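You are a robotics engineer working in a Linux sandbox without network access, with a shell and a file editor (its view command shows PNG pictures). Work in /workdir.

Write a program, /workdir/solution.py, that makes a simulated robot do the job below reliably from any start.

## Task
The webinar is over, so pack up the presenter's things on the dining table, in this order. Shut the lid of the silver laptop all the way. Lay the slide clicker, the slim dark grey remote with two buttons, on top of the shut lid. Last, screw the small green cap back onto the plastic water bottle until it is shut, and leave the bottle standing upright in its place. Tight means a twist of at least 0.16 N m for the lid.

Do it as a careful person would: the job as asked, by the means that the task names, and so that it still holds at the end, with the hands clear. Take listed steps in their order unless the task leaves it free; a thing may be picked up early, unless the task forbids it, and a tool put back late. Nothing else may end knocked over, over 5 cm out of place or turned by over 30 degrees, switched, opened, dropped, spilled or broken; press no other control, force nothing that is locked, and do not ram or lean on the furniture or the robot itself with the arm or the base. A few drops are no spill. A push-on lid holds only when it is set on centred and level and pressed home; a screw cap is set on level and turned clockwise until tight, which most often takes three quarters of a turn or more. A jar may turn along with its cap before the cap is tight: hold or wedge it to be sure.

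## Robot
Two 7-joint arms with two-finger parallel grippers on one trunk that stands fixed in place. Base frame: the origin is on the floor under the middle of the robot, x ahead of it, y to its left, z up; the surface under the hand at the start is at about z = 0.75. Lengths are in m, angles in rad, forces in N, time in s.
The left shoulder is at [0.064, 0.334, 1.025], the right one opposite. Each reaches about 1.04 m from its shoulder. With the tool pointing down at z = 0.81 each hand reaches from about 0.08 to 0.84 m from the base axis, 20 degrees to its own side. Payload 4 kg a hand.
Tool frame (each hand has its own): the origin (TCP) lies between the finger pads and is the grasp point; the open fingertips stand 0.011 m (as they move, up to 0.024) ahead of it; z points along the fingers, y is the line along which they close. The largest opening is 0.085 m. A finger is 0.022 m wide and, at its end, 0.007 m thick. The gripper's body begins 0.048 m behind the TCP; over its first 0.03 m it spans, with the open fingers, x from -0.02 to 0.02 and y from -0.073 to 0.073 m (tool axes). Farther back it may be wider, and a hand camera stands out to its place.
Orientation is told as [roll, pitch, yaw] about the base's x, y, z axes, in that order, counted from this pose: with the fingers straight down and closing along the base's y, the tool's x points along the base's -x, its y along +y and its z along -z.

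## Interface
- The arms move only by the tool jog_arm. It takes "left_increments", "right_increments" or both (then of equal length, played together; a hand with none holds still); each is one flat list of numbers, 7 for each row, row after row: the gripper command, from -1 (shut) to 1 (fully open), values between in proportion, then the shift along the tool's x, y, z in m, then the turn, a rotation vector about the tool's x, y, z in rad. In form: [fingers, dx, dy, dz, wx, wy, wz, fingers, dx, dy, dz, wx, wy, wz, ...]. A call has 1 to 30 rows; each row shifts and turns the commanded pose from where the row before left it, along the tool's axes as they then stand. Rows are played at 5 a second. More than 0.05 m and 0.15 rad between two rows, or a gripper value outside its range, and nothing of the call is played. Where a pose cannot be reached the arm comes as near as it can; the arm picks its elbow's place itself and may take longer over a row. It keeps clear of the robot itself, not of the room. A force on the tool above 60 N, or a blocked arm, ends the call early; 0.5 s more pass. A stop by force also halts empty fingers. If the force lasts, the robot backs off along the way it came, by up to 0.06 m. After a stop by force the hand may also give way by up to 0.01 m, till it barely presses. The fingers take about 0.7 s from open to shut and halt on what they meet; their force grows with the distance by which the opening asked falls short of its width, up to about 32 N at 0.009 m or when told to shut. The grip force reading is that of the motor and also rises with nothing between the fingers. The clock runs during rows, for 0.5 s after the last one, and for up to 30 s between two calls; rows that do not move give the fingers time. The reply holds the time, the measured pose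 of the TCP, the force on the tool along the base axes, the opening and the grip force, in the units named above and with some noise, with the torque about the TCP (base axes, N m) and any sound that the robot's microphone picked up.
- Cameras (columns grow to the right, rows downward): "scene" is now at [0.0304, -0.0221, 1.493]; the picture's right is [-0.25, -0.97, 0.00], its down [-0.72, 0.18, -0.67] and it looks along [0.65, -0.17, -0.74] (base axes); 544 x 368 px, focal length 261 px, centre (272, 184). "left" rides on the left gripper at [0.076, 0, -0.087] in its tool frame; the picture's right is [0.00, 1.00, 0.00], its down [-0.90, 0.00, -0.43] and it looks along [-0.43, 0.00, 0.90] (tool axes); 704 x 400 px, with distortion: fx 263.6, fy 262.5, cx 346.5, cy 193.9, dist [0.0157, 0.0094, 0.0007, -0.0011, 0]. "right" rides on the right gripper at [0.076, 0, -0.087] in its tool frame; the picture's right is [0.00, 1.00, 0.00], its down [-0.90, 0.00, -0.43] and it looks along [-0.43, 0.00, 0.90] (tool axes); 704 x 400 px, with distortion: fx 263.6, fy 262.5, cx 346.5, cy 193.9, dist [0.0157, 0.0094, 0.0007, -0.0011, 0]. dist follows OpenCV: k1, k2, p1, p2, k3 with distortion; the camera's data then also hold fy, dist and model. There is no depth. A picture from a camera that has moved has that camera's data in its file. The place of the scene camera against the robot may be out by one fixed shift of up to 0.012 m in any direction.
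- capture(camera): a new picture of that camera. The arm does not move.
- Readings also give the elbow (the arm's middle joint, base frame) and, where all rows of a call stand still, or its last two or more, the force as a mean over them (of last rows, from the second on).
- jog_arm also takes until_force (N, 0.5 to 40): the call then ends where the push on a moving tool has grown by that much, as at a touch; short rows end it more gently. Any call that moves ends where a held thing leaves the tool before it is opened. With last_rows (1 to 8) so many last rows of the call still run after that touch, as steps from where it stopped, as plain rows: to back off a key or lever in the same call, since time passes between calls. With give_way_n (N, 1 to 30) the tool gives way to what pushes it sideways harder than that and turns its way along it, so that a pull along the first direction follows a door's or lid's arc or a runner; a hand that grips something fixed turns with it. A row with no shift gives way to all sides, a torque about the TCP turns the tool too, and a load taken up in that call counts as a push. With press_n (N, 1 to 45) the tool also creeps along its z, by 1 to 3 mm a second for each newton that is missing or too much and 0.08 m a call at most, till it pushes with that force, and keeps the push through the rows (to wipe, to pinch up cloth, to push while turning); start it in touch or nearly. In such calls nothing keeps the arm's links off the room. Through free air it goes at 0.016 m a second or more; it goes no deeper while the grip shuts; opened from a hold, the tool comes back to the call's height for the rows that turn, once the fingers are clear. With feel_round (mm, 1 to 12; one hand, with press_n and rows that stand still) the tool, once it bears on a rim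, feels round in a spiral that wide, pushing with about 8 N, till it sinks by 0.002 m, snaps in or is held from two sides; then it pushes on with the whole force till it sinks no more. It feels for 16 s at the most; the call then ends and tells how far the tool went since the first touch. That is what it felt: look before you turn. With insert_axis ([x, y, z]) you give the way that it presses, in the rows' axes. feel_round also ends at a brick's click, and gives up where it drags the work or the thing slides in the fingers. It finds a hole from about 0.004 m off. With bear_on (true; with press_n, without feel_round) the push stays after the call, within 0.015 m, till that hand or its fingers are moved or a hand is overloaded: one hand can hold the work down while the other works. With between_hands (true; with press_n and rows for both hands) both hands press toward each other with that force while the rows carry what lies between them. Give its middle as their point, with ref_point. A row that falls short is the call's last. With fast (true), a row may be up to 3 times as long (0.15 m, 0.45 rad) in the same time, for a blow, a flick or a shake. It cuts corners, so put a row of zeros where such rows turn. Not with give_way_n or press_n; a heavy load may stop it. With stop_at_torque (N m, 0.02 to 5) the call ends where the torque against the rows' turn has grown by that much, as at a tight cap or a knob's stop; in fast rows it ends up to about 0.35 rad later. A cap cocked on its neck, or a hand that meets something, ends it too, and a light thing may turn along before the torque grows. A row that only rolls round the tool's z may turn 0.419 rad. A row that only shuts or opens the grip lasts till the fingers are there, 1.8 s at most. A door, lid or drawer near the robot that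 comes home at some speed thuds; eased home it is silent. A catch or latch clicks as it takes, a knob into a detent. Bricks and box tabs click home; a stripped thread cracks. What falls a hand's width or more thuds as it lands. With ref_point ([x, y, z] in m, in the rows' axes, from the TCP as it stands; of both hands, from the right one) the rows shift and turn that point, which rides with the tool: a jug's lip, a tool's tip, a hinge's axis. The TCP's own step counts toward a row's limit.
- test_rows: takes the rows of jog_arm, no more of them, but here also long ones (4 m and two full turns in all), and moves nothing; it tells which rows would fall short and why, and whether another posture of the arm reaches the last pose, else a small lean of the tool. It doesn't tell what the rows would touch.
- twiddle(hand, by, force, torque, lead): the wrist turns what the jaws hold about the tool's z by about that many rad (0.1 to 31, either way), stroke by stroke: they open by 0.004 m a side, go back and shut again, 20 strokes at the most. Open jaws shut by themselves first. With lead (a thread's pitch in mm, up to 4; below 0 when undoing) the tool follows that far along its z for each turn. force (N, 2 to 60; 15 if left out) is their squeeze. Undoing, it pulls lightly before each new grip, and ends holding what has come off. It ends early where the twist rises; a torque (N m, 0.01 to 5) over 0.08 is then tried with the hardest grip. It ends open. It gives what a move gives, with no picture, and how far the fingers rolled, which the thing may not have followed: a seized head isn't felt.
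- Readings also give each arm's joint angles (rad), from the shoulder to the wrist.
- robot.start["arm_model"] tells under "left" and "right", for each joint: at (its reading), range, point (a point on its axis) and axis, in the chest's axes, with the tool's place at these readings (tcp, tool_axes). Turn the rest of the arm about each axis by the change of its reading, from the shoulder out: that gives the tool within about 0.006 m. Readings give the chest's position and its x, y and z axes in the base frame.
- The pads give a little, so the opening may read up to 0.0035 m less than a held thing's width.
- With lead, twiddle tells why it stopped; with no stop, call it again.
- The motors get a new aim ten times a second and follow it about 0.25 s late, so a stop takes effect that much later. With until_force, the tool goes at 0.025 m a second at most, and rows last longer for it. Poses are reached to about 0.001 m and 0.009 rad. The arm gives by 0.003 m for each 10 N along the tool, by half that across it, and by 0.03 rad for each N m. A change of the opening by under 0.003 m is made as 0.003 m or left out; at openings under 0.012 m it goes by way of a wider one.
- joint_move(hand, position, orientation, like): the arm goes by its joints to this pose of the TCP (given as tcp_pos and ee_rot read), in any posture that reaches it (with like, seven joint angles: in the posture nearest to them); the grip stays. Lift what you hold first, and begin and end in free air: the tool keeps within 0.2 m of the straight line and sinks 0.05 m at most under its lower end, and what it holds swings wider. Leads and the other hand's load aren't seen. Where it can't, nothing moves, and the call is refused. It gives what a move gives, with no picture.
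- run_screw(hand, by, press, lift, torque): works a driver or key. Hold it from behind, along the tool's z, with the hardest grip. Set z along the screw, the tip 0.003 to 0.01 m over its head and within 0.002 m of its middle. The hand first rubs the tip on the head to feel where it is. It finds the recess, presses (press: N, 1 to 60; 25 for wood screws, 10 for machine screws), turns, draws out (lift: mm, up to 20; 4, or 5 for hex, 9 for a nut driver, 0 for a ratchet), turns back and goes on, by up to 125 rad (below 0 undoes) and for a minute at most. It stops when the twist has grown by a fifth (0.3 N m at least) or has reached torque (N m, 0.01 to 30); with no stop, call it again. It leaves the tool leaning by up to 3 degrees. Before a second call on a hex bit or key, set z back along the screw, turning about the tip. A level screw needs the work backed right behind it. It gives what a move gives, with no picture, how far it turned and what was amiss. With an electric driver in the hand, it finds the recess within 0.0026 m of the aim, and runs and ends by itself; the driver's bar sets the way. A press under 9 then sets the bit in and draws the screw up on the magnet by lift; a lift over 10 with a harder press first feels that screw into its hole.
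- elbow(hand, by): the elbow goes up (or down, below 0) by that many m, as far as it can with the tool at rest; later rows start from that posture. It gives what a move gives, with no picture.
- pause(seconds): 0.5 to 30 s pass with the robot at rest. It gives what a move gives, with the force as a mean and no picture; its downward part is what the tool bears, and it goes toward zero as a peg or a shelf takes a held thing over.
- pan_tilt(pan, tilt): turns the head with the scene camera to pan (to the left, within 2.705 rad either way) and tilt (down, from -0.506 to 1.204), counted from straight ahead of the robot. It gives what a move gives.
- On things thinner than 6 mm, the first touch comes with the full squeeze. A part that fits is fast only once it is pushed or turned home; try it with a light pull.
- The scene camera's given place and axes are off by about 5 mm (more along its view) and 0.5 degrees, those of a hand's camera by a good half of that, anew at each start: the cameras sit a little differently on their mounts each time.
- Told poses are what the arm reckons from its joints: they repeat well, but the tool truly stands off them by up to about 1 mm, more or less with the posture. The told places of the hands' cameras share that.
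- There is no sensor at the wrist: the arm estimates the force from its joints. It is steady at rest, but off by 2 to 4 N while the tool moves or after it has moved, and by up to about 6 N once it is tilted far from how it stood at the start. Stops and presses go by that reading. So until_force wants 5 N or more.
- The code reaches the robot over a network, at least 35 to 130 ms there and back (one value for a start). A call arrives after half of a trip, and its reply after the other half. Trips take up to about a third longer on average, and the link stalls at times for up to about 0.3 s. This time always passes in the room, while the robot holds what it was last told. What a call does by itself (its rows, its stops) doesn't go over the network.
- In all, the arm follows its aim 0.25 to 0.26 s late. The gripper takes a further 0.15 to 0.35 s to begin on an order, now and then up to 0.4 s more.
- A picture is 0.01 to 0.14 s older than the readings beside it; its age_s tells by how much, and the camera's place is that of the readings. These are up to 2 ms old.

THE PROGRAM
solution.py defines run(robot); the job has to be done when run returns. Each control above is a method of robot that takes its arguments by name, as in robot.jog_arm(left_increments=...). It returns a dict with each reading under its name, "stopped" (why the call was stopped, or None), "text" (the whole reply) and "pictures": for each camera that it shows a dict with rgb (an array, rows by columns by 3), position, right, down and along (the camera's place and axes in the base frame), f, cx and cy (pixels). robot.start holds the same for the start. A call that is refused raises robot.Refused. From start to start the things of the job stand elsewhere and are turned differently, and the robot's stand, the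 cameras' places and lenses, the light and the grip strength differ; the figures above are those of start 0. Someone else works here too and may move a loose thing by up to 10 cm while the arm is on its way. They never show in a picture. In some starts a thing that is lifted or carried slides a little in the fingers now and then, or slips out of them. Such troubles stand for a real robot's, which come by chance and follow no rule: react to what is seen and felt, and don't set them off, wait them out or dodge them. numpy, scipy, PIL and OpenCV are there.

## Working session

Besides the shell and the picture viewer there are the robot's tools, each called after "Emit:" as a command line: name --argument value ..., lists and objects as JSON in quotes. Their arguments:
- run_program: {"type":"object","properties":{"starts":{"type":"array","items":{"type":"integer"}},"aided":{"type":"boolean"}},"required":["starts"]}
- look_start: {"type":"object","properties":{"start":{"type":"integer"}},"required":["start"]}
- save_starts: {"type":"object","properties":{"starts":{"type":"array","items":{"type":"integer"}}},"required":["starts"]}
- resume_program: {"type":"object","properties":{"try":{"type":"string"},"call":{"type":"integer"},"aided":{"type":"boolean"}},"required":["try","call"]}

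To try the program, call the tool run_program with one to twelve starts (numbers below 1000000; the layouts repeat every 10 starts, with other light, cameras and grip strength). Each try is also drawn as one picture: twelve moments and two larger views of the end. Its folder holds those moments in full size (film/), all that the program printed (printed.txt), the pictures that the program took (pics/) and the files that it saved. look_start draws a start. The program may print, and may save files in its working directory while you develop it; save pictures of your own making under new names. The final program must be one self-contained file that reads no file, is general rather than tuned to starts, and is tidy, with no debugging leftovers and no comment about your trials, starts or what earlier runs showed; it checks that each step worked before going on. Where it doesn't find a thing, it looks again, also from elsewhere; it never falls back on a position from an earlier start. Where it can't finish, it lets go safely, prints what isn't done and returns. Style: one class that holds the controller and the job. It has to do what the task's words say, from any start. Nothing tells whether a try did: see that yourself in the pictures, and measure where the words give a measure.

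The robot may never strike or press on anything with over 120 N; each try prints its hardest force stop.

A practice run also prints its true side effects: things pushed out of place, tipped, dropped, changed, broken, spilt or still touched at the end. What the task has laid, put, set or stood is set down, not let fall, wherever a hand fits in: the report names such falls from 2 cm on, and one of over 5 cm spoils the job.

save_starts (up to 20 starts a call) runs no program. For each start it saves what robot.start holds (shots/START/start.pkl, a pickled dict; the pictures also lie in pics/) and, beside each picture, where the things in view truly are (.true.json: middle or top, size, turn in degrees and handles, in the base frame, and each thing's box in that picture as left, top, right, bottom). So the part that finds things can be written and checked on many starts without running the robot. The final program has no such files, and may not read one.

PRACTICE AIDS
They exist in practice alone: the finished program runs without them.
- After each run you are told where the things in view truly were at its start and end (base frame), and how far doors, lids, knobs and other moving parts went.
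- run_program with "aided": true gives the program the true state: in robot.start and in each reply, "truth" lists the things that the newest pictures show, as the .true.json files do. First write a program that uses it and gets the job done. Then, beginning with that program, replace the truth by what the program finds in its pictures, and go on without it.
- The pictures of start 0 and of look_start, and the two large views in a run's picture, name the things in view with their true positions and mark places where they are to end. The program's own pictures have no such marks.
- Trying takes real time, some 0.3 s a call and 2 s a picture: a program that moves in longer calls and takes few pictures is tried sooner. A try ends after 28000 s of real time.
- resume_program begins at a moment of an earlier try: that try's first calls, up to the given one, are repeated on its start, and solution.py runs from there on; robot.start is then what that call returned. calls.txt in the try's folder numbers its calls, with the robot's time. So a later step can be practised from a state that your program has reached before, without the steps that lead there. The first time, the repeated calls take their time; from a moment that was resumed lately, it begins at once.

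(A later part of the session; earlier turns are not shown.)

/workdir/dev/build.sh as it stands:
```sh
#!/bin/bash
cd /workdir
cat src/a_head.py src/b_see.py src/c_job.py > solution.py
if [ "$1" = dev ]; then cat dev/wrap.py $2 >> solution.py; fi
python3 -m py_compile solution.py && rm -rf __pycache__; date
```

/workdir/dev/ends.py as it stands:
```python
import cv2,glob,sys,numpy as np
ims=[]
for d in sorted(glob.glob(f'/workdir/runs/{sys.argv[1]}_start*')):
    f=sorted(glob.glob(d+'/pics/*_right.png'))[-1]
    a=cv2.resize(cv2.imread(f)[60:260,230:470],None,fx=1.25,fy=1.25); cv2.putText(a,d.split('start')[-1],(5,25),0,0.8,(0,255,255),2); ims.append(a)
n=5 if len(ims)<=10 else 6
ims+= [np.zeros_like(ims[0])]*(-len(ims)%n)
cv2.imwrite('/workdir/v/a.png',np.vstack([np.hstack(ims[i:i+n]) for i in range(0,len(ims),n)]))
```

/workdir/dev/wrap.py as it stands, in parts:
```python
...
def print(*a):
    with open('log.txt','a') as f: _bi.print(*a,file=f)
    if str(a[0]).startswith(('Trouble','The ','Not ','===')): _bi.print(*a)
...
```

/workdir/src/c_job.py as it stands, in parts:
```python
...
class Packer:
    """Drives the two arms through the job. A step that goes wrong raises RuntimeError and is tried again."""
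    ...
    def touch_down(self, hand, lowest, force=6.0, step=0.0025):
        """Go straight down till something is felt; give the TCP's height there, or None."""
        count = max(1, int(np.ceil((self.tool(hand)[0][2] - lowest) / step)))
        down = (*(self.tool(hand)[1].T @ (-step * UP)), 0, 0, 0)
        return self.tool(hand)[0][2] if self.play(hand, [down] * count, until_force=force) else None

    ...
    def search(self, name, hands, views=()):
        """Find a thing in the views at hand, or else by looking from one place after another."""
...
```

Emit:
run_program --starts '[140,241,342,443,544,645,746,847,948,1049,1153,1255]'

```text
start 140: the program ran to its end; ended at 344 s after 155 calls; force stops 0; side effects: none; picture: runs/032_start140/film.png
truly, at the start (base frame, m): laptop lid middle [0.595, -0.029, 0.872], turned to 101.5 degrees (shut 0.0, open 105.0); slide clicker middle [0.333, -0.296, 0.759], turned -71.0 degrees; laptop middle [0.667, 0.099, 0.759], turned 151.0 degrees; water bottle middle [0.626, -0.427, 0.856], turned -165.0 degrees; left mouse button middle [0.345, 0.109, 0.771], slid to -0.0 (shut 0.0, open 0.001); power key middle [0.51, 0.083, 0.765], slid to -0.0 (shut 0.0, open 0.002); mouse wheel middle [0.332, 0.118, 0.772], turned to 0.0 degrees (shut 0.0, open 360.0); backslash key middle [0.528, 0.115, 0.765], slid to -0.0 (shut 0.0, open 0.002); delete key middle [0.523, 0.095, 0.765], slid to -0.0 (shut 0.0, open 0.002); computer mouse middle [0.346, 0.139, 0.768], turned 146.0 degrees; enter key middle [0.543, 0.128, 0.765], slid to -0.0 (shut 0.0, open 0.002); right mouse button middle [0.319, 0.126, 0.771], slid to -0.0 (shut 0.0, open 0.001); mouse pad middle [0.374, 0.152, 0.762],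 turned 0.0 degrees; louder key middle [0.528, 0.073, 0.765], slid to -0.0 (shut 0.0, open 0.002); right bracket key middle [0.544, 0.105, 0.765], slid to -0.0 (shut 0.0, open 0.002); equals key middle [0.543, 0.084, 0.765], slid to -0.0 (shut 0.0, open 0.002)
truly, at the end (base frame, m): laptop lid middle [0.665, 0.093, 0.77], turned to -0.0 degrees (shut 0.0, open 105.0); slide clicker middle [0.663, 0.095, 0.782], turned 61.0 degrees; laptop middle [0.668, 0.099, 0.758], turned 151.0 degrees; water bottle middle [0.627, -0.427, 0.856], turned -165.0 degrees; lid middle [0.627, -0.427, 0.96], turned -56.0 degrees; mouse pad middle [0.374, 0.152, 0.762], turned 0.0 degrees; computer mouse middle [0.346, 0.139, 0.768], turned 146.0 degrees
truly, parts that move: laptop lid turns from 0 (shut) to 105 (open) degrees: 101.5 at the start, -0 to 101.5 on the way, -0 at the end; left mouse button slides from 0 (shut) to 1 (open) mm: -0 at the start, -0 to -0 on the way, -0 at the end; power key slides from 0 (shut) to 2 (open) mm: -0 at the start, -0 to -0 on the way, -0 at the end; mouse wheel turns from 0 (shut) to 360 (open) degrees: 0 at the start, 0 to 0 on the way, 0 at the end; backslash key slides from 0 (shut) to 2 (open) mm: -0 at the start, -0 to -0 on the way, -0 at the end; delete key slides from 0 (shut) to 2 (open) mm: -0 at the start, -0 to -0 on the way, -0 at the end; enter key slides from 0 (shut) to 2 (open) mm: -0 at the start, -0 to -0 on the way, -0 at the end; right mouse button slides from 0 (shut) to 1 (open) mm: -0 at the start, -0 to -0 on the way, -0 at the end
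Trouble: the clicker slipped out of the fingers.
Trouble: the cap has slid in the fingers.
The cap is tight after 0.76 turns, at 0.78 N m.
The laptop is shut, the clicker lies on it and the bottle is closed.

start 241: the program ran to its end; ended at 182 s after 85 calls; force stops 0; side effects: none; picture: runs/032_start241/film.png
truly, at the start (base frame, m): laptop lid middle [0.695, 0.021, 0.872], turned to 101.5 degrees (shut 0.0, open 105.0); slide clicker middle [0.472, -0.219, 0.759], turned 168.0 degrees; laptop middle [0.767, 0.149, 0.759], turned 151.0 degrees; water bottle middle [0.625, -0.282, 0.856], turned -162.0 degrees; clicker next button middle [0.443, -0.213, 0.768], slid to -0.0 (shut 0.0, open 0.002); clicker back button middle [0.466, -0.218, 0.768], slid to -0.0 (shut 0.0, open 0.002); lid middle [0.5, -0.15, 0.756], turned 0.0 degrees; right mouse button middle [0.419, 0.176, 0.771], slid to -0.0 (shut 0.0, open 0.001); mouse wheel middle [0.432, 0.168, 0.772], turned to 0.0 degrees (shut 0.0, open 360.0); left mouse button middle [0.445, 0.159, 0.771], slid to -0.0 (shut 0.0, open 0.001)
truly, at the end (base frame, m): laptop lid middle [0.765, 0.143, 0.77], turned to -0.0 degrees (shut 0.0, open 105.0); slide clicker middle [0.732, 0.154, 0.782], turned -119.0 degrees; laptop middle [0.768, 0.149, 0.758], turned 151.0 degrees; water bottle middle [0.626, -0.281, 0.856], turned -162.0 degrees; right mouse button middle [0.419, 0.176, 0.771], slid to -0.0 (shut 0.0, open 0.001); computer mouse middle [0.446, 0.189, 0.768], turned 146.0 degrees; mouse pad middle [0.474, 0.202, 0.762], turned 0.0 degrees; left mouse button middle [0.445, 0.159, 0.771], slid to -0.0 (shut 0.0, open 0.001)
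truly, parts that move: laptop lid turns from 0 (shut) to 105 (open) degrees: 101.5 at the start, -0 to 101.5 on the way, -0 at the end; clicker next button slides from 0 (shut) to 2 (open) mm: -0 at the start, -0 to -0 on the way, -0 at the end; clicker back button slides from 0 (shut) to 2 (open) mm: -0 at the start, -0 to -0 on the way, -0 at the end; right mouse button slides from 0 (shut) to 1 (open) mm: -0 at the start, -0 to -0 on the way, -0 at the end; mouse wheel turns from 0 (shut) to 360 (open) degrees: 0 at the start, 0 to 0 on the way, 0 at the end; left mouse button slides from 0 (shut) to 1 (open) mm: -0 at the start, -0 to -0 on the way, -0 at the end; f10 key slides from 0 (shut) to 2 (open) mm: -0 at the start, -0 to -0 on the way, -0 at the end; quieter key slides from 0 (shut) to 2 (open) mm: -0 at the start, -0 to -0 on the way, -0 at the end
The cap is tight after 0.76 turns, at 0.70 N m.
The laptop is shut, the clicker lies on it and the bottle is closed.

start 342: the program ran to its end; ended at 188 s after 87 calls; force stops 0; side effects: none; picture: runs/032_start342/film.png
truly, at the start (base frame, m): laptop lid middle [0.645, 0.021, 0.872], turned to 101.5 degrees (shut 0.0, open 105.0); slide clicker middle [0.373, 0.01, 0.759], turned -48.0 degrees; laptop middle [0.717, 0.149, 0.759], turned 151.0 degrees; water bottle middle [0.504, -0.447, 0.856], turned -140.0 degrees; left mouse button middle [0.395, 0.159, 0.771], slid to -0.0 (shut 0.0, open 0.001); right mouse button middle [0.369, 0.176, 0.771], slid to -0.0 (shut 0.0, open 0.001); computer mouse middle [0.396, 0.189, 0.768], turned 146.0 degrees; clicker back button middle [0.377, 0.006, 0.768], slid to -0.0 (shut 0.0, open 0.002); clicker next button middle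 [0.393, -0.012, 0.768], slid to -0.0 (shut 0.0, open 0.002); lid middle [0.45, -0.15, 0.756], turned 0.0 degrees
truly, at the end (base frame, m): laptop lid middle [0.715, 0.143, 0.77], turned to -0.0 degrees (shut 0.0, open 105.0); slide clicker middle [0.715, 0.144, 0.782], turned 61.0 degrees; laptop middle [0.718, 0.149, 0.758], turned 151.0 degrees; water bottle middle [0.504, -0.447, 0.856], turned -141.0 degrees; lid middle [0.504, -0.447, 0.96], turned -148.0 degrees; mouse pad middle [0.424, 0.202, 0.762], turned 0.0 degrees; computer mouse middle [0.396, 0.189, 0.768], turned 146.0 degrees; right mouse button middle [0.369, 0.176, 0.771], slid to -0.0 (shut 0.0, open 0.001); mouse wheel middle [0.382, 0.168, 0.772], turned to 0.0 degrees (shut 0.0, open 360.0); left mouse button middle [0.395, 0.159, 0.771], slid to -0.0 (shut 0.0, open 0.001)
truly, parts that move: laptop lid turns from 0 (shut) to 105 (open) degrees: 101.5 at the start, -0 to 101.5 on the way, -0 at the end; left mouse button slides from 0 (shut) to 1 (open) mm: -0 at the start, -0 to -0 on the way, -0 at the end; right mouse button slides from 0 (shut) to 1 (open) mm: -0 at the start, -0 to -0 on the way, -0 at the end; clicker back button slides from 0 (shut) to 2 (open) mm: -0 at the start, -0 to -0 on the way, -0 at the end; clicker next button slides from 0 (shut) to 2 (open) mm: -0 at the start, -0 to -0 on the way, -0 at the end; f10 key slides from 0 (shut) to 2 (open) mm: -0 at the start, -0 to -0 on the way, -0 at the end; quieter key slides from 0 (shut) to 2 (open) mm: -0 at the start, -0 to -0 on the way, -0 at the end; f9 key slides from 0 (shut) to 2 (open) mm: -0 at the start, -0 to -0 on the way, -0 at the end
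The cap is tight after 0.76 turns, at 0.57 N m.
The laptop is shut, the clicker lies on it and the bottle is closed.

start 443: the program ran to its end; ended at 230 s after 108 calls; force stops 0; side effects: none; picture: runs/032_start443/film.png
truly, at the start (base frame, m): laptop lid middle [0.645, 0.021, 0.872], turned to 101.5 degrees (shut 0.0, open 105.0); slide clicker middle [0.545, -0.113, 0.759], turned -72.0 degrees; laptop middle [0.717, 0.149, 0.759], turned 151.0 degrees; water bottle middle [0.658, -0.116, 0.856], turned 135.0 degrees; lid middle [0.45, -0.15, 0.756], turned 0.0 degrees; left mouse button middle [0.395, 0.159, 0.771], slid to -0.0 (shut 0.0, open 0.001); mouse wheel middle [0.382, 0.168, 0.772], turned to 0.0 degrees (shut 0.0, open 360.0); right mouse button middle [0.369, 0.176, 0.771], slid to -0.0 (shut 0.0, open 0.001); computer mouse middle [0.396, 0.189, 0.768], turned 146.0 degrees; clicker next button middle [0.554, -0.141, 0.768], slid to -0.0 (shut 0.0, open 0.002); clicker back button middle [0.547, -0.119, 0.768], slid to -0.0 (shut 0.0, open 0.002); mouse pad middle [0.424, 0.202, 0.762], turned 0.0 degrees; power key middle [0.56, 0.133, 0.765], slid to -0.0 (shut 0.0, open 0.002); delete key middle [0.573, 0.145, 0.765], slid to -0.0 (shut 0.0, open 0.002); backslash key middle [0.578, 0.165, 0.765], slid to -0.0 (shut 0.0, open 0.002); louder key middle [0.578, 0.123, 0.765], slid to -0.0 (shut 0.0, open 0.002)
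truly, at the end (base frame, m): laptop lid middle [0.715, 0.143, 0.77], turned to -0.0 degrees (shut 0.0, open 105.0); slide clicker middle [0.711, 0.142, 0.782], turned -119.0 degrees; laptop middle [0.718, 0.149, 0.758], turned 151.0 degrees; water bottle middle [0.658, -0.115, 0.856], turned 128.0 degrees; mouse pad middle [0.424, 0.202, 0.762], turned 0.0 degrees; computer mouse middle [0.396, 0.189, 0.768], turned 146.0 degrees; right mouse button middle [0.369, 0.176, 0.771], slid to -0.0 (shut 0.0, open 0.001); mouse wheel middle [0.382, 0.168, 0.772], turned to 0.0 degrees (shut 0.0, open 360.0); left mouse button middle [0.395, 0.159, 0.771], slid to -0.0 (shut 0.0, open 0.001)
truly, parts that move: laptop lid turns from 0 (shut) to 105 (open) degrees: 101.5 at the start, -0 to 101.5 on the way, -0 at the end; left mouse button slides from 0 (shut) to 1 (open) mm: -0 at the start, -0 to -0 on the way, -0 at the end; mouse wheel turns from 0 (shut) to 360 (open) degrees: 0 at the start, 0 to 0 on the way, 0 at the end; right mouse button slides from 0 (shut) to 1 (open) mm: -0 at the start, -0 to -0 on the way, -0 at the end; clicker next button slides from 0 (shut) to 2 (open) mm: -0 at the start, -0 to -0 on the way, -0 at the end; clicker back button slides from 0 (shut) to 2 (open) mm: -0 at the start, -0 to -0 on the way, -0 at the end; power key slides from 0 (shut) to 2 (open) mm: -0 at the start, -0 to -0 on the way, -0 at the end; delete key slides from 0 (shut) to 2 (open) mm: -0 at the start, -0 to -0 on the way, -0 at the end
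Trouble: the clicker met nothing to lie on.
The cap is tight after 0.80 turns, at 0.40 N m.
The laptop is shut, the clicker lies on it and the bottle is closed.

start 544: the program ran to its end; ended at 271 s after 141 calls; force stops 0; side effects: none; picture: runs/032_start544/film.png
truly, at the start (base frame, m): laptop lid middle [0.645, 0.071, 0.872], turned to 101.5 degrees (shut 0.0, open 105.0); slide clicker middle [0.531, -0.075, 0.759], turned 46.0 degrees; laptop middle [0.717, 0.199, 0.759], turned 151.0 degrees; water bottle middle [0.668, -0.239, 0.856], turned 54.0 degrees; lid middle [0.45, -0.1, 0.756], turned 0.0 degrees; left mouse button middle [0.395, 0.209, 0.771], slid to -0.0 (shut 0.0, open 0.001); right mouse button middle [0.369, 0.226, 0.771], slid to -0.0 (shut 0.0, open 0.001); clicker back button middle [0.535, -0.071, 0.768], slid to -0.0 (shut 0.0, open 0.002); computer mouse middle [0.396, 0.239, 0.768], turned 146.0 degrees; clicker next button middle [0.552, -0.053, 0.768], slid to -0.0 (shut 0.0, open 0.002)
truly, at the end (base frame, m): laptop lid middle [0.715, 0.193, 0.77], turned to -0.0 degrees (shut 0.0, open 105.0); slide clicker middle [0.716, 0.195, 0.782], turned 61.0 degrees; laptop middle [0.718, 0.199, 0.758], turned 151.0 degrees; water bottle middle [0.668, -0.239, 0.856], turned 54.0 degrees; computer mouse middle [0.396, 0.239, 0.768], turned 146.0 degrees; mouse pad middle [0.424, 0.252, 0.762], turned 0.0 degrees; right mouse button middle [0.369, 0.226, 0.771], slid to -0.0 (shut 0.0, open 0.001); left mouse button middle [0.395, 0.209, 0.771], slid to -0.0 (shut 0.0, open 0.001)
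truly, parts that move: laptop lid turns from 0 (shut) to 105 (open) degrees: 101.5 at the start, -0 to 101.5 on the way, -0 at the end; left mouse button slides from 0 (shut) to 1 (open) mm: -0 at the start, -0 to -0 on the way, -0 at the end; right mouse button slides from 0 (shut) to 1 (open) mm: -0 at the start, -0 to -0 on the way, -0 at the end; clicker back button slides from 0 (shut) to 2 (open) mm: -0 at the start, -0 to -0 on the way, -0 at the end; clicker next button slides from 0 (shut) to 2 (open) mm: -0 at the start, -0 to -0 on the way, -0 at the end; quieter key slides from 0 (shut) to 2 (open) mm: -0 at the start, -0 to -0 on the way, -0 at the end; f10 key slides from 0 (shut) to 2 (open) mm: -0 at the start, -0 to -0 on the way, -0 at the end; louder key slides from 0 (shut) to 2 (open) mm: -0 at the start, -0 to -0 on the way, -0 at the end
Trouble: the cap has slid in the fingers.
Trouble: the cap has slid in the fingers.
The cap is tight after 0.73 turns, at 0.45 N m.
The laptop is shut, the clicker lies on it and the bottle is closed.

start 645: the program ran to its end; ended at 192 s after 89 calls; force stops 0; side effects: none; picture: runs/032_start645/film.png
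truly, at the start (base frame, m): laptop lid middle [0.645, 0.071, 0.872], turned to 101.5 degrees (shut 0.0, open 105.0); slide clicker middle [0.464, -0.229, 0.759], turned -19.0 degrees; laptop middle [0.717, 0.199, 0.759], turned 151.0 degrees; water bottle middle [0.665, -0.183, 0.856], turned 46.0 degrees; left mouse button middle [0.395, 0.209, 0.771], slid to -0.0 (shut 0.0, open 0.001); right mouse button middle [0.369, 0.226, 0.771], slid to -0.0 (shut 0.0, open 0.001); computer mouse middle [0.396, 0.239, 0.768], turned 146.0 degrees; mouse pad middle [0.424, 0.252, 0.762], turned 0.0 degrees; power key middle [0.56, 0.183, 0.765], slid to -0.0 (shut 0.0, open 0.002); delete key middle [0.573, 0.195, 0.765], slid to -0.0 (shut 0.0, open 0.002); lid middle [0.45, -0.1, 0.756], turned 0.0 degrees; backslash key middle [0.578, 0.215, 0.765], slid to -0.0 (shut 0.0, open 0.002); louder key middle [0.578, 0.173, 0.765], slid to -0.0 (shut 0.0, open 0.002); enter key middle [0.593, 0.228, 0.765], slid to -0.0 (shut 0.0, open 0.002); right bracket key middle [0.594, 0.205, 0.765], slid to -0.0 (shut 0.0, open 0.002); equals key middle [0.593, 0.184, 0.765], slid to -0.0 (shut 0.0, open 0.002)
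truly, at the end (base frame, m): laptop lid middle [0.715, 0.193, 0.77], turned to -0.0 degrees (shut 0.0, open 105.0); slide clicker middle [0.721, 0.192, 0.782], turned 61.0 degrees; laptop middle [0.718, 0.199, 0.758], turned 151.0 degrees; water bottle middle [0.665, -0.183, 0.856], turned 45.0 degrees; computer mouse middle [0.396, 0.239, 0.768], turned 146.0 degrees; right mouse button middle [0.369, 0.226, 0.771], slid to -0.0 (shut 0.0, open 0.001); mouse pad middle [0.424, 0.252, 0.762], turned 0.0 degrees; left mouse button middle [0.395, 0.209, 0.771], slid to -0.0 (shut 0.0, open 0.001)
truly, parts that move: laptop lid turns from 0 (shut) to 105 (open) degrees: 101.5 at the start, -0 to 101.5 on the way, -0 at the end; left mouse button slides from 0 (shut) to 1 (open) mm: -0 at the start, -0 to -0 on the way, -0 at the end; right mouse button slides from 0 (shut) to 1 (open) mm: -0 at the start, -0 to -0 on the way, -0 at the end; power key slides from 0 (shut) to 2 (open) mm: -0 at the start, -0 to -0 on the way, -0 at the end; delete key slides from 0 (shut) to 2 (open) mm: -0 at the start, -0 to -0 on the way, -0 at the end; backslash key slides from 0 (shut) to 2 (open) mm: -0 at the start, -0 to -0 on the way, -0 at the end; louder key slides from 0 (shut) to 2 (open) mm: -0 at the start, -0 to -0 on the way, -0 at the end; enter key slides from 0 (shut) to 2 (open) mm: -0 at the start, -0 to -0 on the way, -0 at the end
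The cap is tight after 0.77 turns, at 0.59 N m.
The laptop is shut, the clicker lies on it and the bottle is closed.

start 746: the program ran to its end; ended at 182 s after 84 calls; force stops 0; side effects: none; picture: runs/032_start746/film.png
truly, at the start (base frame, m): laptop lid middle [0.645, 0.071, 0.872], turned to 101.5 degrees (shut 0.0, open 105.0); slide clicker middle [0.463, -0.203, 0.759], turned 15.0 degrees; laptop middle [0.717, 0.199, 0.759], turned 151.0 degrees; water bottle middle [0.621, -0.199, 0.856], turned -89.0 degrees; left mouse button middle [0.395, 0.209, 0.771], slid to -0.0 (shut 0.0, open 0.001); right mouse button middle [0.369, 0.226, 0.771], slid to -0.0 (shut 0.0, open 0.001); computer mouse middle [0.396, 0.239, 0.768], turned 146.0 degrees; mouse pad middle [0.424, 0.252, 0.762], turned 0.0 degrees; lid middle [0.45, -0.1, 0.756], turned 0.0 degrees; clicker back button middle [0.469, -0.201, 0.768], slid to -0.0 (shut 0.0, open 0.002)
truly, at the end (base frame, m): laptop lid middle [0.715, 0.193, 0.77], turned to -0.0 degrees (shut 0.0, open 105.0); slide clicker middle [0.713, 0.191, 0.782], turned 61.0 degrees; laptop middle [0.718, 0.199, 0.758], turned 151.0 degrees; water bottle middle [0.621, -0.199, 0.856], turned -89.0 degrees; computer mouse middle [0.396, 0.239, 0.768], turned 146.0 degrees; mouse pad middle [0.424, 0.252, 0.762], turned 0.0 degrees; right mouse button middle [0.369, 0.226, 0.771], slid to -0.0 (shut 0.0, open 0.001); left mouse button middle [0.395, 0.209, 0.771], slid to -0.0 (shut 0.0, open 0.001)
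truly, parts that move: laptop lid turns from 0 (shut) to 105 (open) degrees: 101.5 at the start, -0 to 101.5 on the way, -0 at the end; left mouse button slides from 0 (shut) to 1 (open) mm: -0 at the start, -0 to -0 on the way, -0 at the end; right mouse button slides from 0 (shut) to 1 (open) mm: -0 at the start, -0 to -0 on the way, -0 at the end; clicker back button slides from 0 (shut) to 2 (open) mm: -0 at the start, -0 to -0 on the way, -0 at the end; clicker next button slides from 0 (shut) to 2 (open) mm: -0 at the start, -0 to -0 on the way, -0 at the end; power key slides from 0 (shut) to 2 (open) mm: -0 at the start, -0 to -0 on the way, -0 at the end; backslash key slides from 0 (shut) to 2 (open) mm: -0 at the start, -0 to -0 on the way, -0 at the end; f10 key slides from 0 (shut) to 2 (open) mm: -0 at the start, -0 to -0 on the way, -0 at the end
The cap is tight after 0.77 turns, at 0.47 N m.
The laptop is shut, the clicker lies on it and the bottle is closed.

start 847: the program ran to its end; ended at 195 s after 91 calls; force stops 0; side effects: none; picture: runs/032_start847/film.png
truly, at the start (base frame, m): laptop lid middle [0.645, 0.071, 0.872], turned to 101.5 degrees (shut 0.0, open 105.0); slide clicker middle [0.403, -0.171, 0.759], turned -153.0 degrees; laptop middle [0.717, 0.199, 0.759], turned 151.0 degrees; water bottle middle [0.494, -0.364, 0.856], turned -93.0 degrees; clicker back button middle [0.398, -0.174, 0.768], slid to -0.0 (shut 0.0, open 0.002); left mouse button middle [0.395, 0.209, 0.771], slid to -0.0 (shut 0.0, open 0.001); mouse wheel middle [0.382, 0.218, 0.772], turned to 0.0 degrees (shut 0.0, open 360.0); clicker next button middle [0.376, -0.184, 0.768], slid to -0.0 (shut 0.0, open 0.002);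 right mouse button middle [0.369, 0.226, 0.771], slid to -0.0 (shut 0.0, open 0.001); computer mouse middle [0.396, 0.239, 0.768], turned 146.0 degrees; lid middle [0.45, -0.1, 0.756], turned 0.0 degrees; mouse pad middle [0.424, 0.252, 0.762], turned 0.0 degrees; power key middle [0.56, 0.183, 0.765], slid to -0.0 (shut 0.0, open 0.002); delete key middle [0.573, 0.195, 0.765], slid to -0.0 (shut 0.0, open 0.002); louder key middle [0.578, 0.173, 0.765], slid to -0.0 (shut 0.0, open 0.002); backslash key middle [0.578, 0.215, 0.765], slid to -0.0 (shut 0.0, open 0.002)
truly, at the end (base frame, m): laptop lid middle [0.715, 0.193, 0.77], turned to -0.0 degrees (shut 0.0, open 105.0); slide clicker middle [0.714, 0.195, 0.782], turned -119.0 degrees; laptop middle [0.718, 0.199, 0.758], turned 151.0 degrees; water bottle middle [0.494, -0.364, 0.856], turned -95.0 degrees; lid middle [0.494, -0.364, 0.96], turned -131.0 degrees; computer mouse middle [0.396, 0.239, 0.768], turned 146.0 degrees; right mouse button middle [0.369, 0.226, 0.771], slid to -0.0 (shut 0.0, open 0.001); mouse pad middle [0.424, 0.252, 0.762], turned 0.0 degrees; left mouse button middle [0.395, 0.209, 0.771], slid to -0.0 (shut 0.0, open 0.001)
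truly, parts that move: laptop lid turns from 0 (shut) to 105 (open) degrees: 101.5 at the start, -0 to 101.5 on the way, -0 at the end; clicker back button slides from 0 (shut) to 2 (open) mm: -0 at the start, -0 to -0 on the way, -0 at the end; left mouse button slides from 0 (shut) to 1 (open) mm: -0 at the start, -0 to -0 on the way, -0 at the end; mouse wheel turns from 0 (shut) to 360 (open) degrees: 0 at the start, 0 to 0 on the way, 0 at the end; clicker next button slides from 0 (shut) to 2 (open) mm: -0 at the start, -0 to -0 on the way, -0 at the end; right mouse button slides from 0 (shut) to 1 (open) mm: -0 at the start, -0 to -0 on the way, -0 at the end; power key slides from 0 (shut) to 2 (open) mm: -0 at the start, -0 to -0 on the way, -0 at the end; delete key slides from 0 (shut) to 2 (open) mm: -0 at the start, -0 to -0 on the way, -0 at the end
The cap is tight after 0.76 turns, at 0.60 N m.
The laptop is shut, the clicker lies on it and the bottle is closed.

start 948: the program ran to its end; ended at 194 s after 92 calls; force stops 0; side effects: none; picture: runs/032_start948/film.png
truly, at the start (base frame, m): laptop lid middle [0.645, 0.021, 0.872], turned to 101.5 degrees (shut 0.0, open 105.0); slide clicker middle [0.425, -0.039, 0.759], turned -72.0 degrees; laptop middle [0.717, 0.149, 0.759], turned 151.0 degrees; water bottle middle [0.625, -0.315, 0.856], turned 27.0 degrees; clicker next button middle [0.434, -0.068, 0.768], slid to -0.0 (shut 0.0, open 0.002); clicker back button middle [0.427, -0.045, 0.768], slid to -0.0 (shut 0.0, open 0.002); lid middle [0.45, -0.15, 0.756], turned 0.0 degrees; right mouse button middle [0.369, 0.176, 0.771], slid to -0.0 (shut 0.0, open 0.001); left mouse button middle [0.395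, 0.159, 0.771], slid to -0.0 (shut 0.0, open 0.001); computer mouse middle [0.396, 0.189, 0.768], turned 146.0 degrees; mouse pad middle [0.424, 0.202, 0.762], turned 0.0 degrees
truly, at the end (base frame, m): laptop lid middle [0.715, 0.143, 0.77], turned to -0.0 degrees (shut 0.0, open 105.0); slide clicker middle [0.713, 0.141, 0.782], turned -119.0 degrees; laptop middle [0.718, 0.149, 0.758], turned 151.0 degrees; water bottle middle [0.625, -0.315, 0.856], turned 25.0 degrees; mouse pad middle [0.424, 0.202, 0.762], turned 0.0 degrees; computer mouse middle [0.396, 0.189, 0.768], turned 146.0 degrees; right mouse button middle [0.369, 0.176, 0.771], slid to -0.0 (shut 0.0, open 0.001); left mouse button middle [0.395, 0.159, 0.771], slid to -0.0 (shut 0.0, open 0.001)
truly, parts that move: laptop lid turns from 0 (shut) to 105 (open) degrees: 101.5 at the start, -0 to 101.5 on the way, -0 at the end; clicker next button slides from 0 (shut) to 2 (open) mm: -0 at the start, -0 to -0 on the way, -0 at the end; clicker back button slides from 0 (shut) to 2 (open) mm: -0 at the start, -0 to -0 on the way, -0 at the end; right mouse button slides from 0 (shut) to 1 (open) mm: -0 at the start, -0 to -0 on the way, -0 at the end; left mouse button slides from 0 (shut) to 1 (open) mm: -0 at the start, -0 to -0 on the way, -0 at the end; mouse wheel turns from 0 (shut) to 360 (open) degrees: 0 at the start, 0 to 0 on the way, 0 at the end; quieter key slides from 0 (shut) to 2 (open) mm: -0 at the start, -0 to -0 on the way, -0 at the end; f10 key slides from 0 (shut) to 2 (open) mm: -0 at the start, -0 to -0 on the way, -0 at the end
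The cap is tight after 0.76 turns, at 0.48 N m.
The laptop is shut, the clicker lies on it and the bottle is closed.

start 1049: the program ran to its end; ended at 224 s after 111 calls; force stops 0; side effects: none; picture: runs/032_start1049/film.png
truly, at the start (base frame, m): laptop lid middle [0.695, 0.021, 0.872], turned to 101.5 degrees (shut 0.0, open 105.0); slide clicker middle [0.464, -0.257, 0.759], turned -60.0 degrees; laptop middle [0.767, 0.149, 0.759], turned 151.0 degrees; water bottle middle [0.468, -0.389, 0.856], turned 163.0 degrees; right mouse button middle [0.419, 0.176, 0.771], slid to -0.0 (shut 0.0, open 0.001); left mouse button middle [0.445, 0.159, 0.771], slid to -0.0 (shut 0.0, open 0.001); computer mouse middle [0.446, 0.189, 0.768], turned 146.0 degrees
truly, at the end (base frame, m): laptop lid middle [0.765, 0.143, 0.77], turned to -0.0 degrees (shut 0.0, open 105.0); slide clicker middle [0.727, 0.151, 0.782], turned 61.0 degrees; laptop middle [0.768, 0.149, 0.758], turned 151.0 degrees; water bottle middle [0.469, -0.389, 0.856], turned 163.0 degrees; lid middle [0.469, -0.389, 0.96], turned -140.0 degrees; right mouse button middle [0.419, 0.176, 0.771], slid to -0.0 (shut 0.0, open 0.001); computer mouse middle [0.446, 0.189, 0.768], turned 146.0 degrees; mouse pad middle [0.474, 0.202, 0.762], turned 0.0 degrees; mouse wheel middle [0.432, 0.168, 0.772], turned to 0.0 degrees (shut 0.0, open 360.0); left mouse button middle [0.445, 0.159, 0.771], slid to -0.0 (shut 0.0, open 0.001)
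truly, parts that move: laptop lid turns from 0 (shut) to 105 (open) degrees: 101.5 at the start, -0 to 101.5 on the way, -0 at the end; right mouse button slides from 0 (shut) to 1 (open) mm: -0 at the start, -0 to -0 on the way, -0 at the end; left mouse button slides from 0 (shut) to 1 (open) mm: -0 at the start, -0 to -0 on the way, -0 at the end; clicker back button slides from 0 (shut) to 2 (open) mm: -0 at the start, -0 to -0 on the way, -0 at the end; clicker next button slides from 0 (shut) to 2 (open) mm: -0 at the start, -0 to -0 on the way, -0 at the end; f10 key slides from 0 (shut) to 2 (open) mm: -0 at the start, -0 to -0 on the way, -0 at the end; quieter key slides from 0 (shut) to 2 (open) mm: -0 at the start, -0 to -0 on the way, -0 at the end; f9 key slides from 0 (shut) to 2 (open) mm: -0 at the start, -0 to -0 on the way, -0 at the end
The cap is tight after 0.76 turns, at 0.41 N m.
The laptop is shut, the clicker lies on it and the bottle is closed.

start 1153: the program ran to its end; ended at 184 s after 89 calls; force stops 0; side effects: none; picture: runs/032_start1153/film.png
truly, at the start (base frame, m): laptop lid middle [0.645, 0.021, 0.872], turned to 101.5 degrees (shut 0.0, open 105.0); slide clicker middle [0.545, -0.113, 0.759], turned -72.0 degrees; laptop middle [0.717, 0.149, 0.759], turned 151.0 degrees; water bottle middle [0.658, -0.116, 0.856], turned 135.0 degrees; mouse wheel middle [0.382, 0.168, 0.772], turned to 0.0 degrees (shut 0.0, open 360.0); right mouse button middle [0.369, 0.176, 0.771], slid to -0.0 (shut 0.0, open 0.001); left mouse button middle [0.395, 0.159, 0.771], slid to -0.0 (shut 0.0, open 0.001); computer mouse middle [0.396, 0.189, 0.768], turned 146.0 degrees; mouse pad middle [0.424, 0.202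, 0.762], turned 0.0 degrees; lid middle [0.45, -0.15, 0.756], turned 0.0 degrees; clicker back button middle [0.547, -0.119, 0.768], slid to -0.0 (shut 0.0, open 0.002); clicker next button middle [0.554, -0.141, 0.768], slid to -0.0 (shut 0.0, open 0.002); power key middle [0.56, 0.133, 0.765], slid to -0.0 (shut 0.0, open 0.002); backslash key middle [0.578, 0.165, 0.765], slid to -0.0 (shut 0.0, open 0.002); delete key middle [0.573, 0.145, 0.765], slid to -0.0 (shut 0.0, open 0.002); enter key middle [0.593, 0.178, 0.765], slid to -0.0 (shut 0.0, open 0.002)
truly, at the end (base frame, m): laptop lid middle [0.715, 0.143, 0.77], turned to -0.0 degrees (shut 0.0, open 105.0); slide clicker middle [0.708, 0.136, 0.782], turned -119.0 degrees; laptop middle [0.718, 0.149, 0.758], turned 151.0 degrees; water bottle middle [0.659, -0.114, 0.856], turned 129.0 degrees; mouse pad middle [0.424, 0.202, 0.762], turned 0.0 degrees; computer mouse middle [0.396, 0.189, 0.768], turned 146.0 degrees; right mouse button middle [0.369, 0.176, 0.771], slid to -0.0 (shut 0.0, open 0.001); left mouse button middle [0.395, 0.159, 0.771], slid to -0.0 (shut 0.0, open 0.001)
truly, parts that move: laptop lid turns from 0 (shut) to 105 (open) degrees: 101.5 at the start, -0 to 101.5 on the way, -0 at the end; mouse wheel turns from 0 (shut) to 360 (open) degrees: 0 at the start, 0 to 0 on the way, 0 at the end; right mouse button slides from 0 (shut) to 1 (open) mm: -0 at the start, -0 to -0 on the way, -0 at the end; left mouse button slides from 0 (shut) to 1 (open) mm: -0 at the start, -0 to -0 on the way, -0 at the end; clicker back button slides from 0 (shut) to 2 (open) mm: -0 at the start, -0 to -0 on the way, -0 at the end; clicker next button slides from 0 (shut) to 2 (open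) mm: -0 at the start, -0 to -0 on the way, -0 at the end; power key slides from 0 (shut) to 2 (open) mm: -0 at the start, -0 to -0 on the way, -0 at the end; backslash key slides from 0 (shut) to 2 (open) mm: -0 at the start, -0 to -0 on the way, -0 at the end
The cap is tight after 0.77 turns, at 0.50 N m.
The laptop is shut, the clicker lies on it and the bottle is closed.

start 1255: the program ran to its end; ended at 226 s after 113 calls; force stops 0; side effects: none; picture: runs/032_start1255/film.png
truly, at the start (base frame, m): laptop lid middle [0.645, 0.071, 0.872], turned to 101.5 degrees (shut 0.0, open 105.0); slide clicker middle [0.464, -0.229, 0.759], turned -19.0 degrees; laptop middle [0.717, 0.199, 0.759], turned 151.0 degrees; water bottle middle [0.665, -0.183, 0.856], turned 46.0 degrees; left mouse button middle [0.395, 0.209, 0.771], slid to -0.0 (shut 0.0, open 0.001); mouse wheel middle [0.382, 0.218, 0.772], turned to 0.0 degrees (shut 0.0, open 360.0); right mouse button middle [0.369, 0.226, 0.771], slid to -0.0 (shut 0.0, open 0.001); computer mouse middle [0.396, 0.239, 0.768], turned 146.0 degrees; power key middle [0.56, 0.183, 0.765], slid to -0.0 (shut 0.0, open 0.002); clicker back button middle [0.47, -0.231, 0.768], slid to -0.0 (shut 0.0, open 0.002); delete key middle [0.573, 0.195, 0.765], slid to -0.0 (shut 0.0, open 0.002); louder key middle [0.578, 0.173, 0.765], slid to -0.0 (shut 0.0, open 0.002); mouse pad middle [0.424, 0.252, 0.762], turned 0.0 degrees; clicker next button middle [0.492, -0.239, 0.768], slid to -0.0 (shut 0.0, open 0.002); lid middle [0.45, -0.1, 0.756], turned 0.0 degrees; backslash key middle [0.578, 0.215, 0.765], slid to -0.0 (shut 0.0, open 0.002)
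truly, at the end (base frame, m): laptop lid middle [0.715, 0.193, 0.77], turned to -0.0 degrees (shut 0.0, open 105.0); slide clicker middle [0.717, 0.192, 0.782], turned 61.0 degrees; laptop middle [0.718, 0.199, 0.758], turned 151.0 degrees; water bottle middle [0.665, -0.183, 0.856], turned 46.0 degrees; computer mouse middle [0.396, 0.239, 0.768], turned 146.0 degrees; mouse pad middle [0.424, 0.252, 0.762], turned 0.0 degrees; right mouse button middle [0.369, 0.226, 0.771], slid to -0.0 (shut 0.0, open 0.001); left mouse button middle [0.395, 0.209, 0.771], slid to -0.0 (shut 0.0, open 0.001)
truly, parts that move: laptop lid turns from 0 (shut) to 105 (open) degrees: 101.5 at the start, -0 to 101.5 on the way, -0 at the end; left mouse button slides from 0 (shut) to 1 (open) mm: -0 at the start, -0 to -0 on the way, -0 at the end; mouse wheel turns from 0 (shut) to 360 (open) degrees: 0 at the start, 0 to 0 on the way, 0 at the end; right mouse button slides from 0 (shut) to 1 (open) mm: -0 at the start, -0 to -0 on the way, -0 at the end; power key slides from 0 (shut) to 2 (open) mm: -0 at the start, -0 to -0 on the way, -0 at the end; clicker back button slides from 0 (shut) to 2 (open) mm: -0 at the start, -0 to -0 on the way, -0 at the end; delete key slides from 0 (shut) to 2 (open) mm: -0 at the start, -0 to -0 on the way, -0 at the end; louder key slides from 0 (shut) to 2 (open) mm: -0 at the start, -0 to -0 on the way, -0 at the end
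Trouble: the cap has slid in the fingers.
The cap is tight after 0.77 turns, at 0.47 N m.
The laptop is shut, the clicker lies on it and the bottle is closed.
```

```bash
cd /workdir && python3 dev/ends.py 032; sed -n 18,45p runs/032_start443/calls.txt | tr '\n' ';'; echo; tail -24 runs/032_start544/calls.txt | tr '\n' ';'
```

```text
18 45.1 s jog_arm;19 46.2 s pause;20 46.2 s capture;21 51.0 s jog_arm;22 52.0 s pause;23 52.1 s capture;24 61.5 s jog_arm;25 65.3 s jog_arm;26 66.1 s jog_arm;27 67.4 s jog_arm;28 68.8 s jog_arm;29 72.2 s jog_arm;30 74.7 s jog_arm;31 76.4 s jog_arm;32 77.8 s jog_arm;33 81.0 s jog_arm;34 86.3 s jog_arm;35 87.8 s jog_arm;36 89.2 s jog_arm;37 90.7 s jog_arm;38 91.6 s jog_arm;39 92.7 s pause;40 92.7 s capture;41 96.8 s jog_arm;42 97.9 s pause;43 97.9 s capture;44 102.5 s jog_arm;45 106.3 s jog_arm;
118 228.6 s pause;119 228.6 s capture;120 230.4 s jog_arm;121 231.4 s pause;122 231.5 s capture;123 232.9 s jog_arm;124 233.7 s jog_arm;125 234.4 s jog_arm;126 237.5 s jog_arm;127 239.8 s jog_arm;128 242.1 s jog_arm;129 244.6 s jog_arm;130 247.5 s jog_arm;131 249.3 s jog_arm;132 250.0 s jog_arm;133 250.8 s jog_arm;134 252.0 s jog_arm;135 253.3 s jog_arm;136 254.7 s jog_arm;137 257.3 s jog_arm;138 262.5 s jog_arm;139 263.5 s pause;140 263.6 s capture;141 271.3 s jog_arm;
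```

View /workdir/v/a.png

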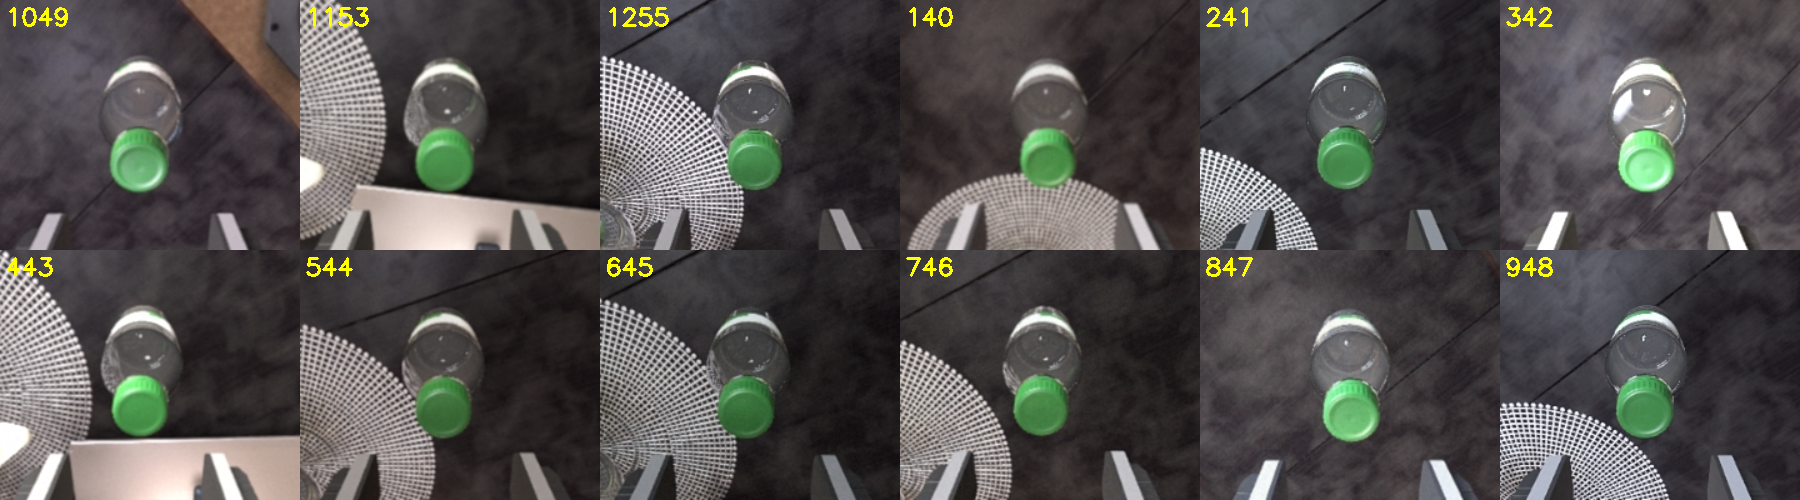

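```bash
cd /workdir && cat > dev/x_put.py <<'E'
def _main(log):
    P=Packer(log)
    P.asked_gap['left']=0.0; P.held['left']='clicker'
    def show(): print('===',P.now['left_tcp_pos'],P.now['left_ee_rot'],P.now['left_contact_force'],P.now['left_finger_gap'],P.now['stopped'], log.truth.get('slide clicker',{}).get('centre'),log.truth.get('slide clicker',{}).get('tilt'))
    log.capture(camera='left'); show()
    r=P.touch_down('left',0.773+0.021-0.01); print('===',r,P.now['text'][:300].replace('\n',' | ')); log.capture(camera='left'); show()
    r=P.touch_down('left',0.773+0.021-0.01,force=12.0); print('===',r); log.capture(camera='left'); show()
E
dev/build.sh dev dev/x_put.py
```

```text
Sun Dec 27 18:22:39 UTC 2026
```

Emit:
resume_program --try "032_start443" --call 29 --aided true

```text
start 443: the program ran to its end; ended at 77 s after 5 calls; force stops 0; side effects: clicker is still touched; picture: runs/033_start443/film.png
truly, at the start (base frame, m): laptop lid middle [0.645, 0.021, 0.872], turned to 101.5 degrees (shut 0.0, open 105.0); slide clicker middle [0.545, -0.113, 0.759], turned -72.0 degrees; laptop middle [0.717, 0.149, 0.759], turned 151.0 degrees; water bottle middle [0.658, -0.116, 0.856], turned 135.0 degrees; lid middle [0.45, -0.15, 0.756], turned 0.0 degrees; left mouse button middle [0.395, 0.159, 0.771], slid to -0.0 (shut 0.0, open 0.001); mouse wheel middle [0.382, 0.168, 0.772], turned to 0.0 degrees (shut 0.0, open 360.0); right mouse button middle [0.369, 0.176, 0.771], slid to -0.0 (shut 0.0, open 0.001); computer mouse middle [0.396, 0.189, 0.768], turned 146.0 degrees; clicker next button middle [0.554, -0.141, 0.768], slid to -0.0 (shut 0.0, open 0.002); clicker back button middle [0.547, -0.119, 0.768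], slid to -0.0 (shut 0.0, open 0.002); mouse pad middle [0.424, 0.202, 0.762], turned 0.0 degrees; power key middle [0.56, 0.133, 0.765], slid to -0.0 (shut 0.0, open 0.002); delete key middle [0.573, 0.145, 0.765], slid to -0.0 (shut 0.0, open 0.002); backslash key middle [0.578, 0.165, 0.765], slid to -0.0 (shut 0.0, open 0.002); louder key middle [0.578, 0.123, 0.765], slid to -0.0 (shut 0.0, open 0.002)
truly, at the end (base frame, m): laptop lid middle [0.715, 0.143, 0.77], turned to -0.0 degrees (shut 0.0, open 105.0); slide clicker middle [0.702, 0.126, 0.782], turned -119.0 degrees; laptop middle [0.718, 0.149, 0.758], turned 151.0 degrees; water bottle middle [0.658, -0.116, 0.856], turned 135.0 degrees; clicker back button middle [0.699, 0.121, 0.791], slid to -0.0 (shut 0.0, open 0.002); clicker next button middle [0.687, 0.1, 0.791], slid to -0.0 (shut 0.0, open 0.002); mouse pad middle [0.424, 0.202, 0.762], turned 0.0 degrees; left mouse button middle [0.395, 0.159, 0.771], slid to -0.0 (shut 0.0, open 0.001); computer mouse middle [0.396, 0.189, 0.768], turned 146.0 degrees; right mouse button middle [0.369, 0.176, 0.771], slid to -0.0 (shut 0.0, open 0.001); glass vase middle [0.947, -0.16, 0.806], turned 0.0 degrees; round placemat middle [0.916, -0.184, 0.751], turned 0.0 degrees; lid middle [0.45, -0.15, 0.756], turned 0.0 degrees; calla lily bunch middle [0.935, -0.161, 0.911], turned 0.0 degrees
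truly, parts that move: laptop lid turns from 0 (shut) to 105 (open) degrees: 101.5 at the start, -0 to 101.5 on the way, -0 at the end; left mouse button slides from 0 (shut) to 1 (open) mm: -0 at the start, -0 to -0 on the way, -0 at the end; mouse wheel turns from 0 (shut) to 360 (open) degrees: 0 at the start, 0 to 0 on the way, 0 at the end; right mouse button slides from 0 (shut) to 1 (open) mm: -0 at the start, -0 to -0 on the way, -0 at the end; clicker next button slides from 0 (shut) to 2 (open) mm: -0 at the start, -0 to -0 on the way, -0 at the end; clicker back button slides from 0 (shut) to 2 (open) mm: -0 at the start, -0 to -0 on the way, -0 at the end; power key slides from 0 (shut) to 2 (open) mm: -0 at the start, -0 to -0 on the way, -0 at the end; delete key slides from 0 (shut) to 2 (open) mm: -0 at the start, -0 to -0 on the way, -0 at the end
=== [0.711, 0.1448, 0.8198] [0.003, 0.002, -2.077] [-2.2, 1.9, -1.9] 0.0338 None [0.701, 0.127, 0.801] 5
=== 0.8036 time_s: 74.7 | left_tcp_pos: [0.7115, 0.1442, 0.8036] | left_ee_rot: [0.001, 0.0, -2.077] | left_contact_force: [-0.5, 2.8, 1.0] | left_wrist_torque: [-0.41, 0.14, 0.2] | left_finger_gap: 0.0338 | left_gripper_force: 29.5 | left_joint angles: [0.419, 1.129, 0.445, 0.784, -0.417, 1.292, -1.162] | left_elbow: [0.411,
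=== [0.7115, 0.1442, 0.8036] [0.001, 0.0, -2.077] [-0.5, 2.8, 1.0] 0.0338 stopped in row 9 (left hand): the force on the tool changed by as much as was asked; the commanded pose now lies on the row's line, as far along as the tool got [0.701, 0.126, 0.785] 4
=== 0.7978
=== [0.7119, 0.1448, 0.7978] [0.005, -0.003, -2.076] [-1.0, 0.6, 2.2] 0.0338 stopped in row 8 (left hand): the force on the tool changed by as much as was asked; the commanded pose now lies on the row's line, as far along as the tool got [0.702, 0.126, 0.782] 0
```

```bash
cd /workdir && cat > dev/t18.py <<'E'
import re,glob,collections,numpy as np
S=collections.defaultdict(list); N=collections.Counter()
step={'shut_laptop':0.002,'seat_cap':0.0015}
for f in sorted(glob.glob('/workdir/runs/0[2-9]*/log.txt')):
    last={}
    for l in open(f):
        m=re.match(r'#\d+ t=\S+ (\w) (\S+) \[(.*?)\]',l)
        if not m: continue
        h,who,p=m.group(1),m.group(2),np.array(eval('['+m.group(3)+']'))
        if who.startswith('touch_down<') and h in last:
            w=who.split('<')[1]; r=re.search(r'stopped in row (\d+)',l)
            if r: S[w].append((int(r.group(1))*step.get(w,0.0025)-(last[h][2]-p[2]))*1000)
            else: N[w]+=1
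        last[h]=p
for w,v in S.items(): print(w,len(v),'nostop',N[w],'overtravel mm: min %.1f med %.1f p90 %.1f max %.1f'%(min(v),np.median(v),np.percentile(v,90),max(v)))
E
python3 dev/t18.py; grep -h "touch_down<shut" runs/025_*/log.txt runs/030*/log.txt| cut -c1-175
```

```text
shut_laptop 12 nostop 0 overtravel mm: min 6.9 med 8.5 p90 9.6 max 9.6
take 101 nostop 0 overtravel mm: min 3.7 med 6.5 p90 8.2 max 9.9
put 78 nostop 0 overtravel mm: min 4.3 med 6.6 p90 8.6 max 12.5
seat_cap 11 nostop 0 overtravel mm: min 4.3 med 5.4 p90 6.5 max 7.0
_main 1 nostop 0 overtravel mm: min 14.2 med 14.2 p90 14.2 max 14.2
#12 t=32.1 l touch_down<shut_laptop [0.6348, 0.2003, 0.7969] [-0.002, 0.0, 1.068] F [-0.8, -0.5, 1.9] Tz 0.25 g 0.0 18.3 heard: thud stopped in row 11 (left hand): FORCE
#12 t=34.2 l touch_down<shut_laptop [0.7376, 0.2561, 0.796] [-0.002, 0.002, 1.063] F [-2.5, -0.2, 3.0] Tz 0.2 g 0.0 25.9 stopped in row 11 (left hand): FORCE
#12 t=36.2 l touch_down<shut_laptop [0.6842, 0.2548, 0.7964] [0.005, 0.004, 1.067] F [-1.4, -0.9, 1.4] Tz 0.2 g 0.0 11.2 stopped in row 11 (left hand): FORCE
#12 t=33.1 l touch_down<shut_laptop [0.6818, 0.2532, 0.7971] [-0.003, 0.005, 1.066] F [-0.2, 1.0, 2.9] Tz -0.11 g 0.0 16.7 stopped in row 10 (left hand): FORCE
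#12 t=31.2 l touch_down<shut_laptop [0.6901, 0.3062, 0.7967] [0.0, 0.0, 1.059] F [-1.2, 1.1, 1.5] Tz 0.14 g 0.0 19.8 stopped in row 12 (left hand): FORCE
#12 t=33.2 l touch_down<shut_laptop [0.6842, 0.3092, 0.7966] [-0.002, 0.0, 1.063] F [-0.5, -1.0, 2.8] Tz -0.02 g 0.0 26.0 stopped in row 12 (left hand): FORCE
#12 t=31.3 l touch_down<shut_laptop [0.6861, 0.2986, 0.7961] [0.002, 0.0, 1.06] F [-2.7, -1.1, 1.6] Tz -0.02 g 0.0 11.3 stopped in row 12 (left hand): FORCE
#12 t=31.1 l touch_down<shut_laptop [0.6853, 0.3005, 0.7961] [-0.002, 0.0, 1.063] F [-0.8, -1.1, 0.2] Tz -0.05 g 0.0 30.5 stopped in row 12 (left hand): FORCE
#12 t=31.3 l touch_down<shut_laptop [0.682, 0.2517, 0.7964] [0.002, -0.002, 1.063] F [0.8, 1.1, 1.2] Tz 0.09 g 0.0 33.2 stopped in row 12 (left hand): FORCE
#12 t=31.3 l touch_down<shut_laptop [0.7197, 0.262, 0.7962] [0.002, -0.003, 1.063] F [0.5, 1.3, 0.1] Tz -0.04 g 0.0 18.8 stopped in row 13 (left hand): FORCE
#12 t=31.1 l touch_down<shut_laptop [0.6856, 0.3032, 0.7969] [-0.002, -0.009, 1.065] F [0.2, 1.0, 3.1] Tz 0.12 g 0.0 22.9 stopped in row 13 (left hand): FORCE
```

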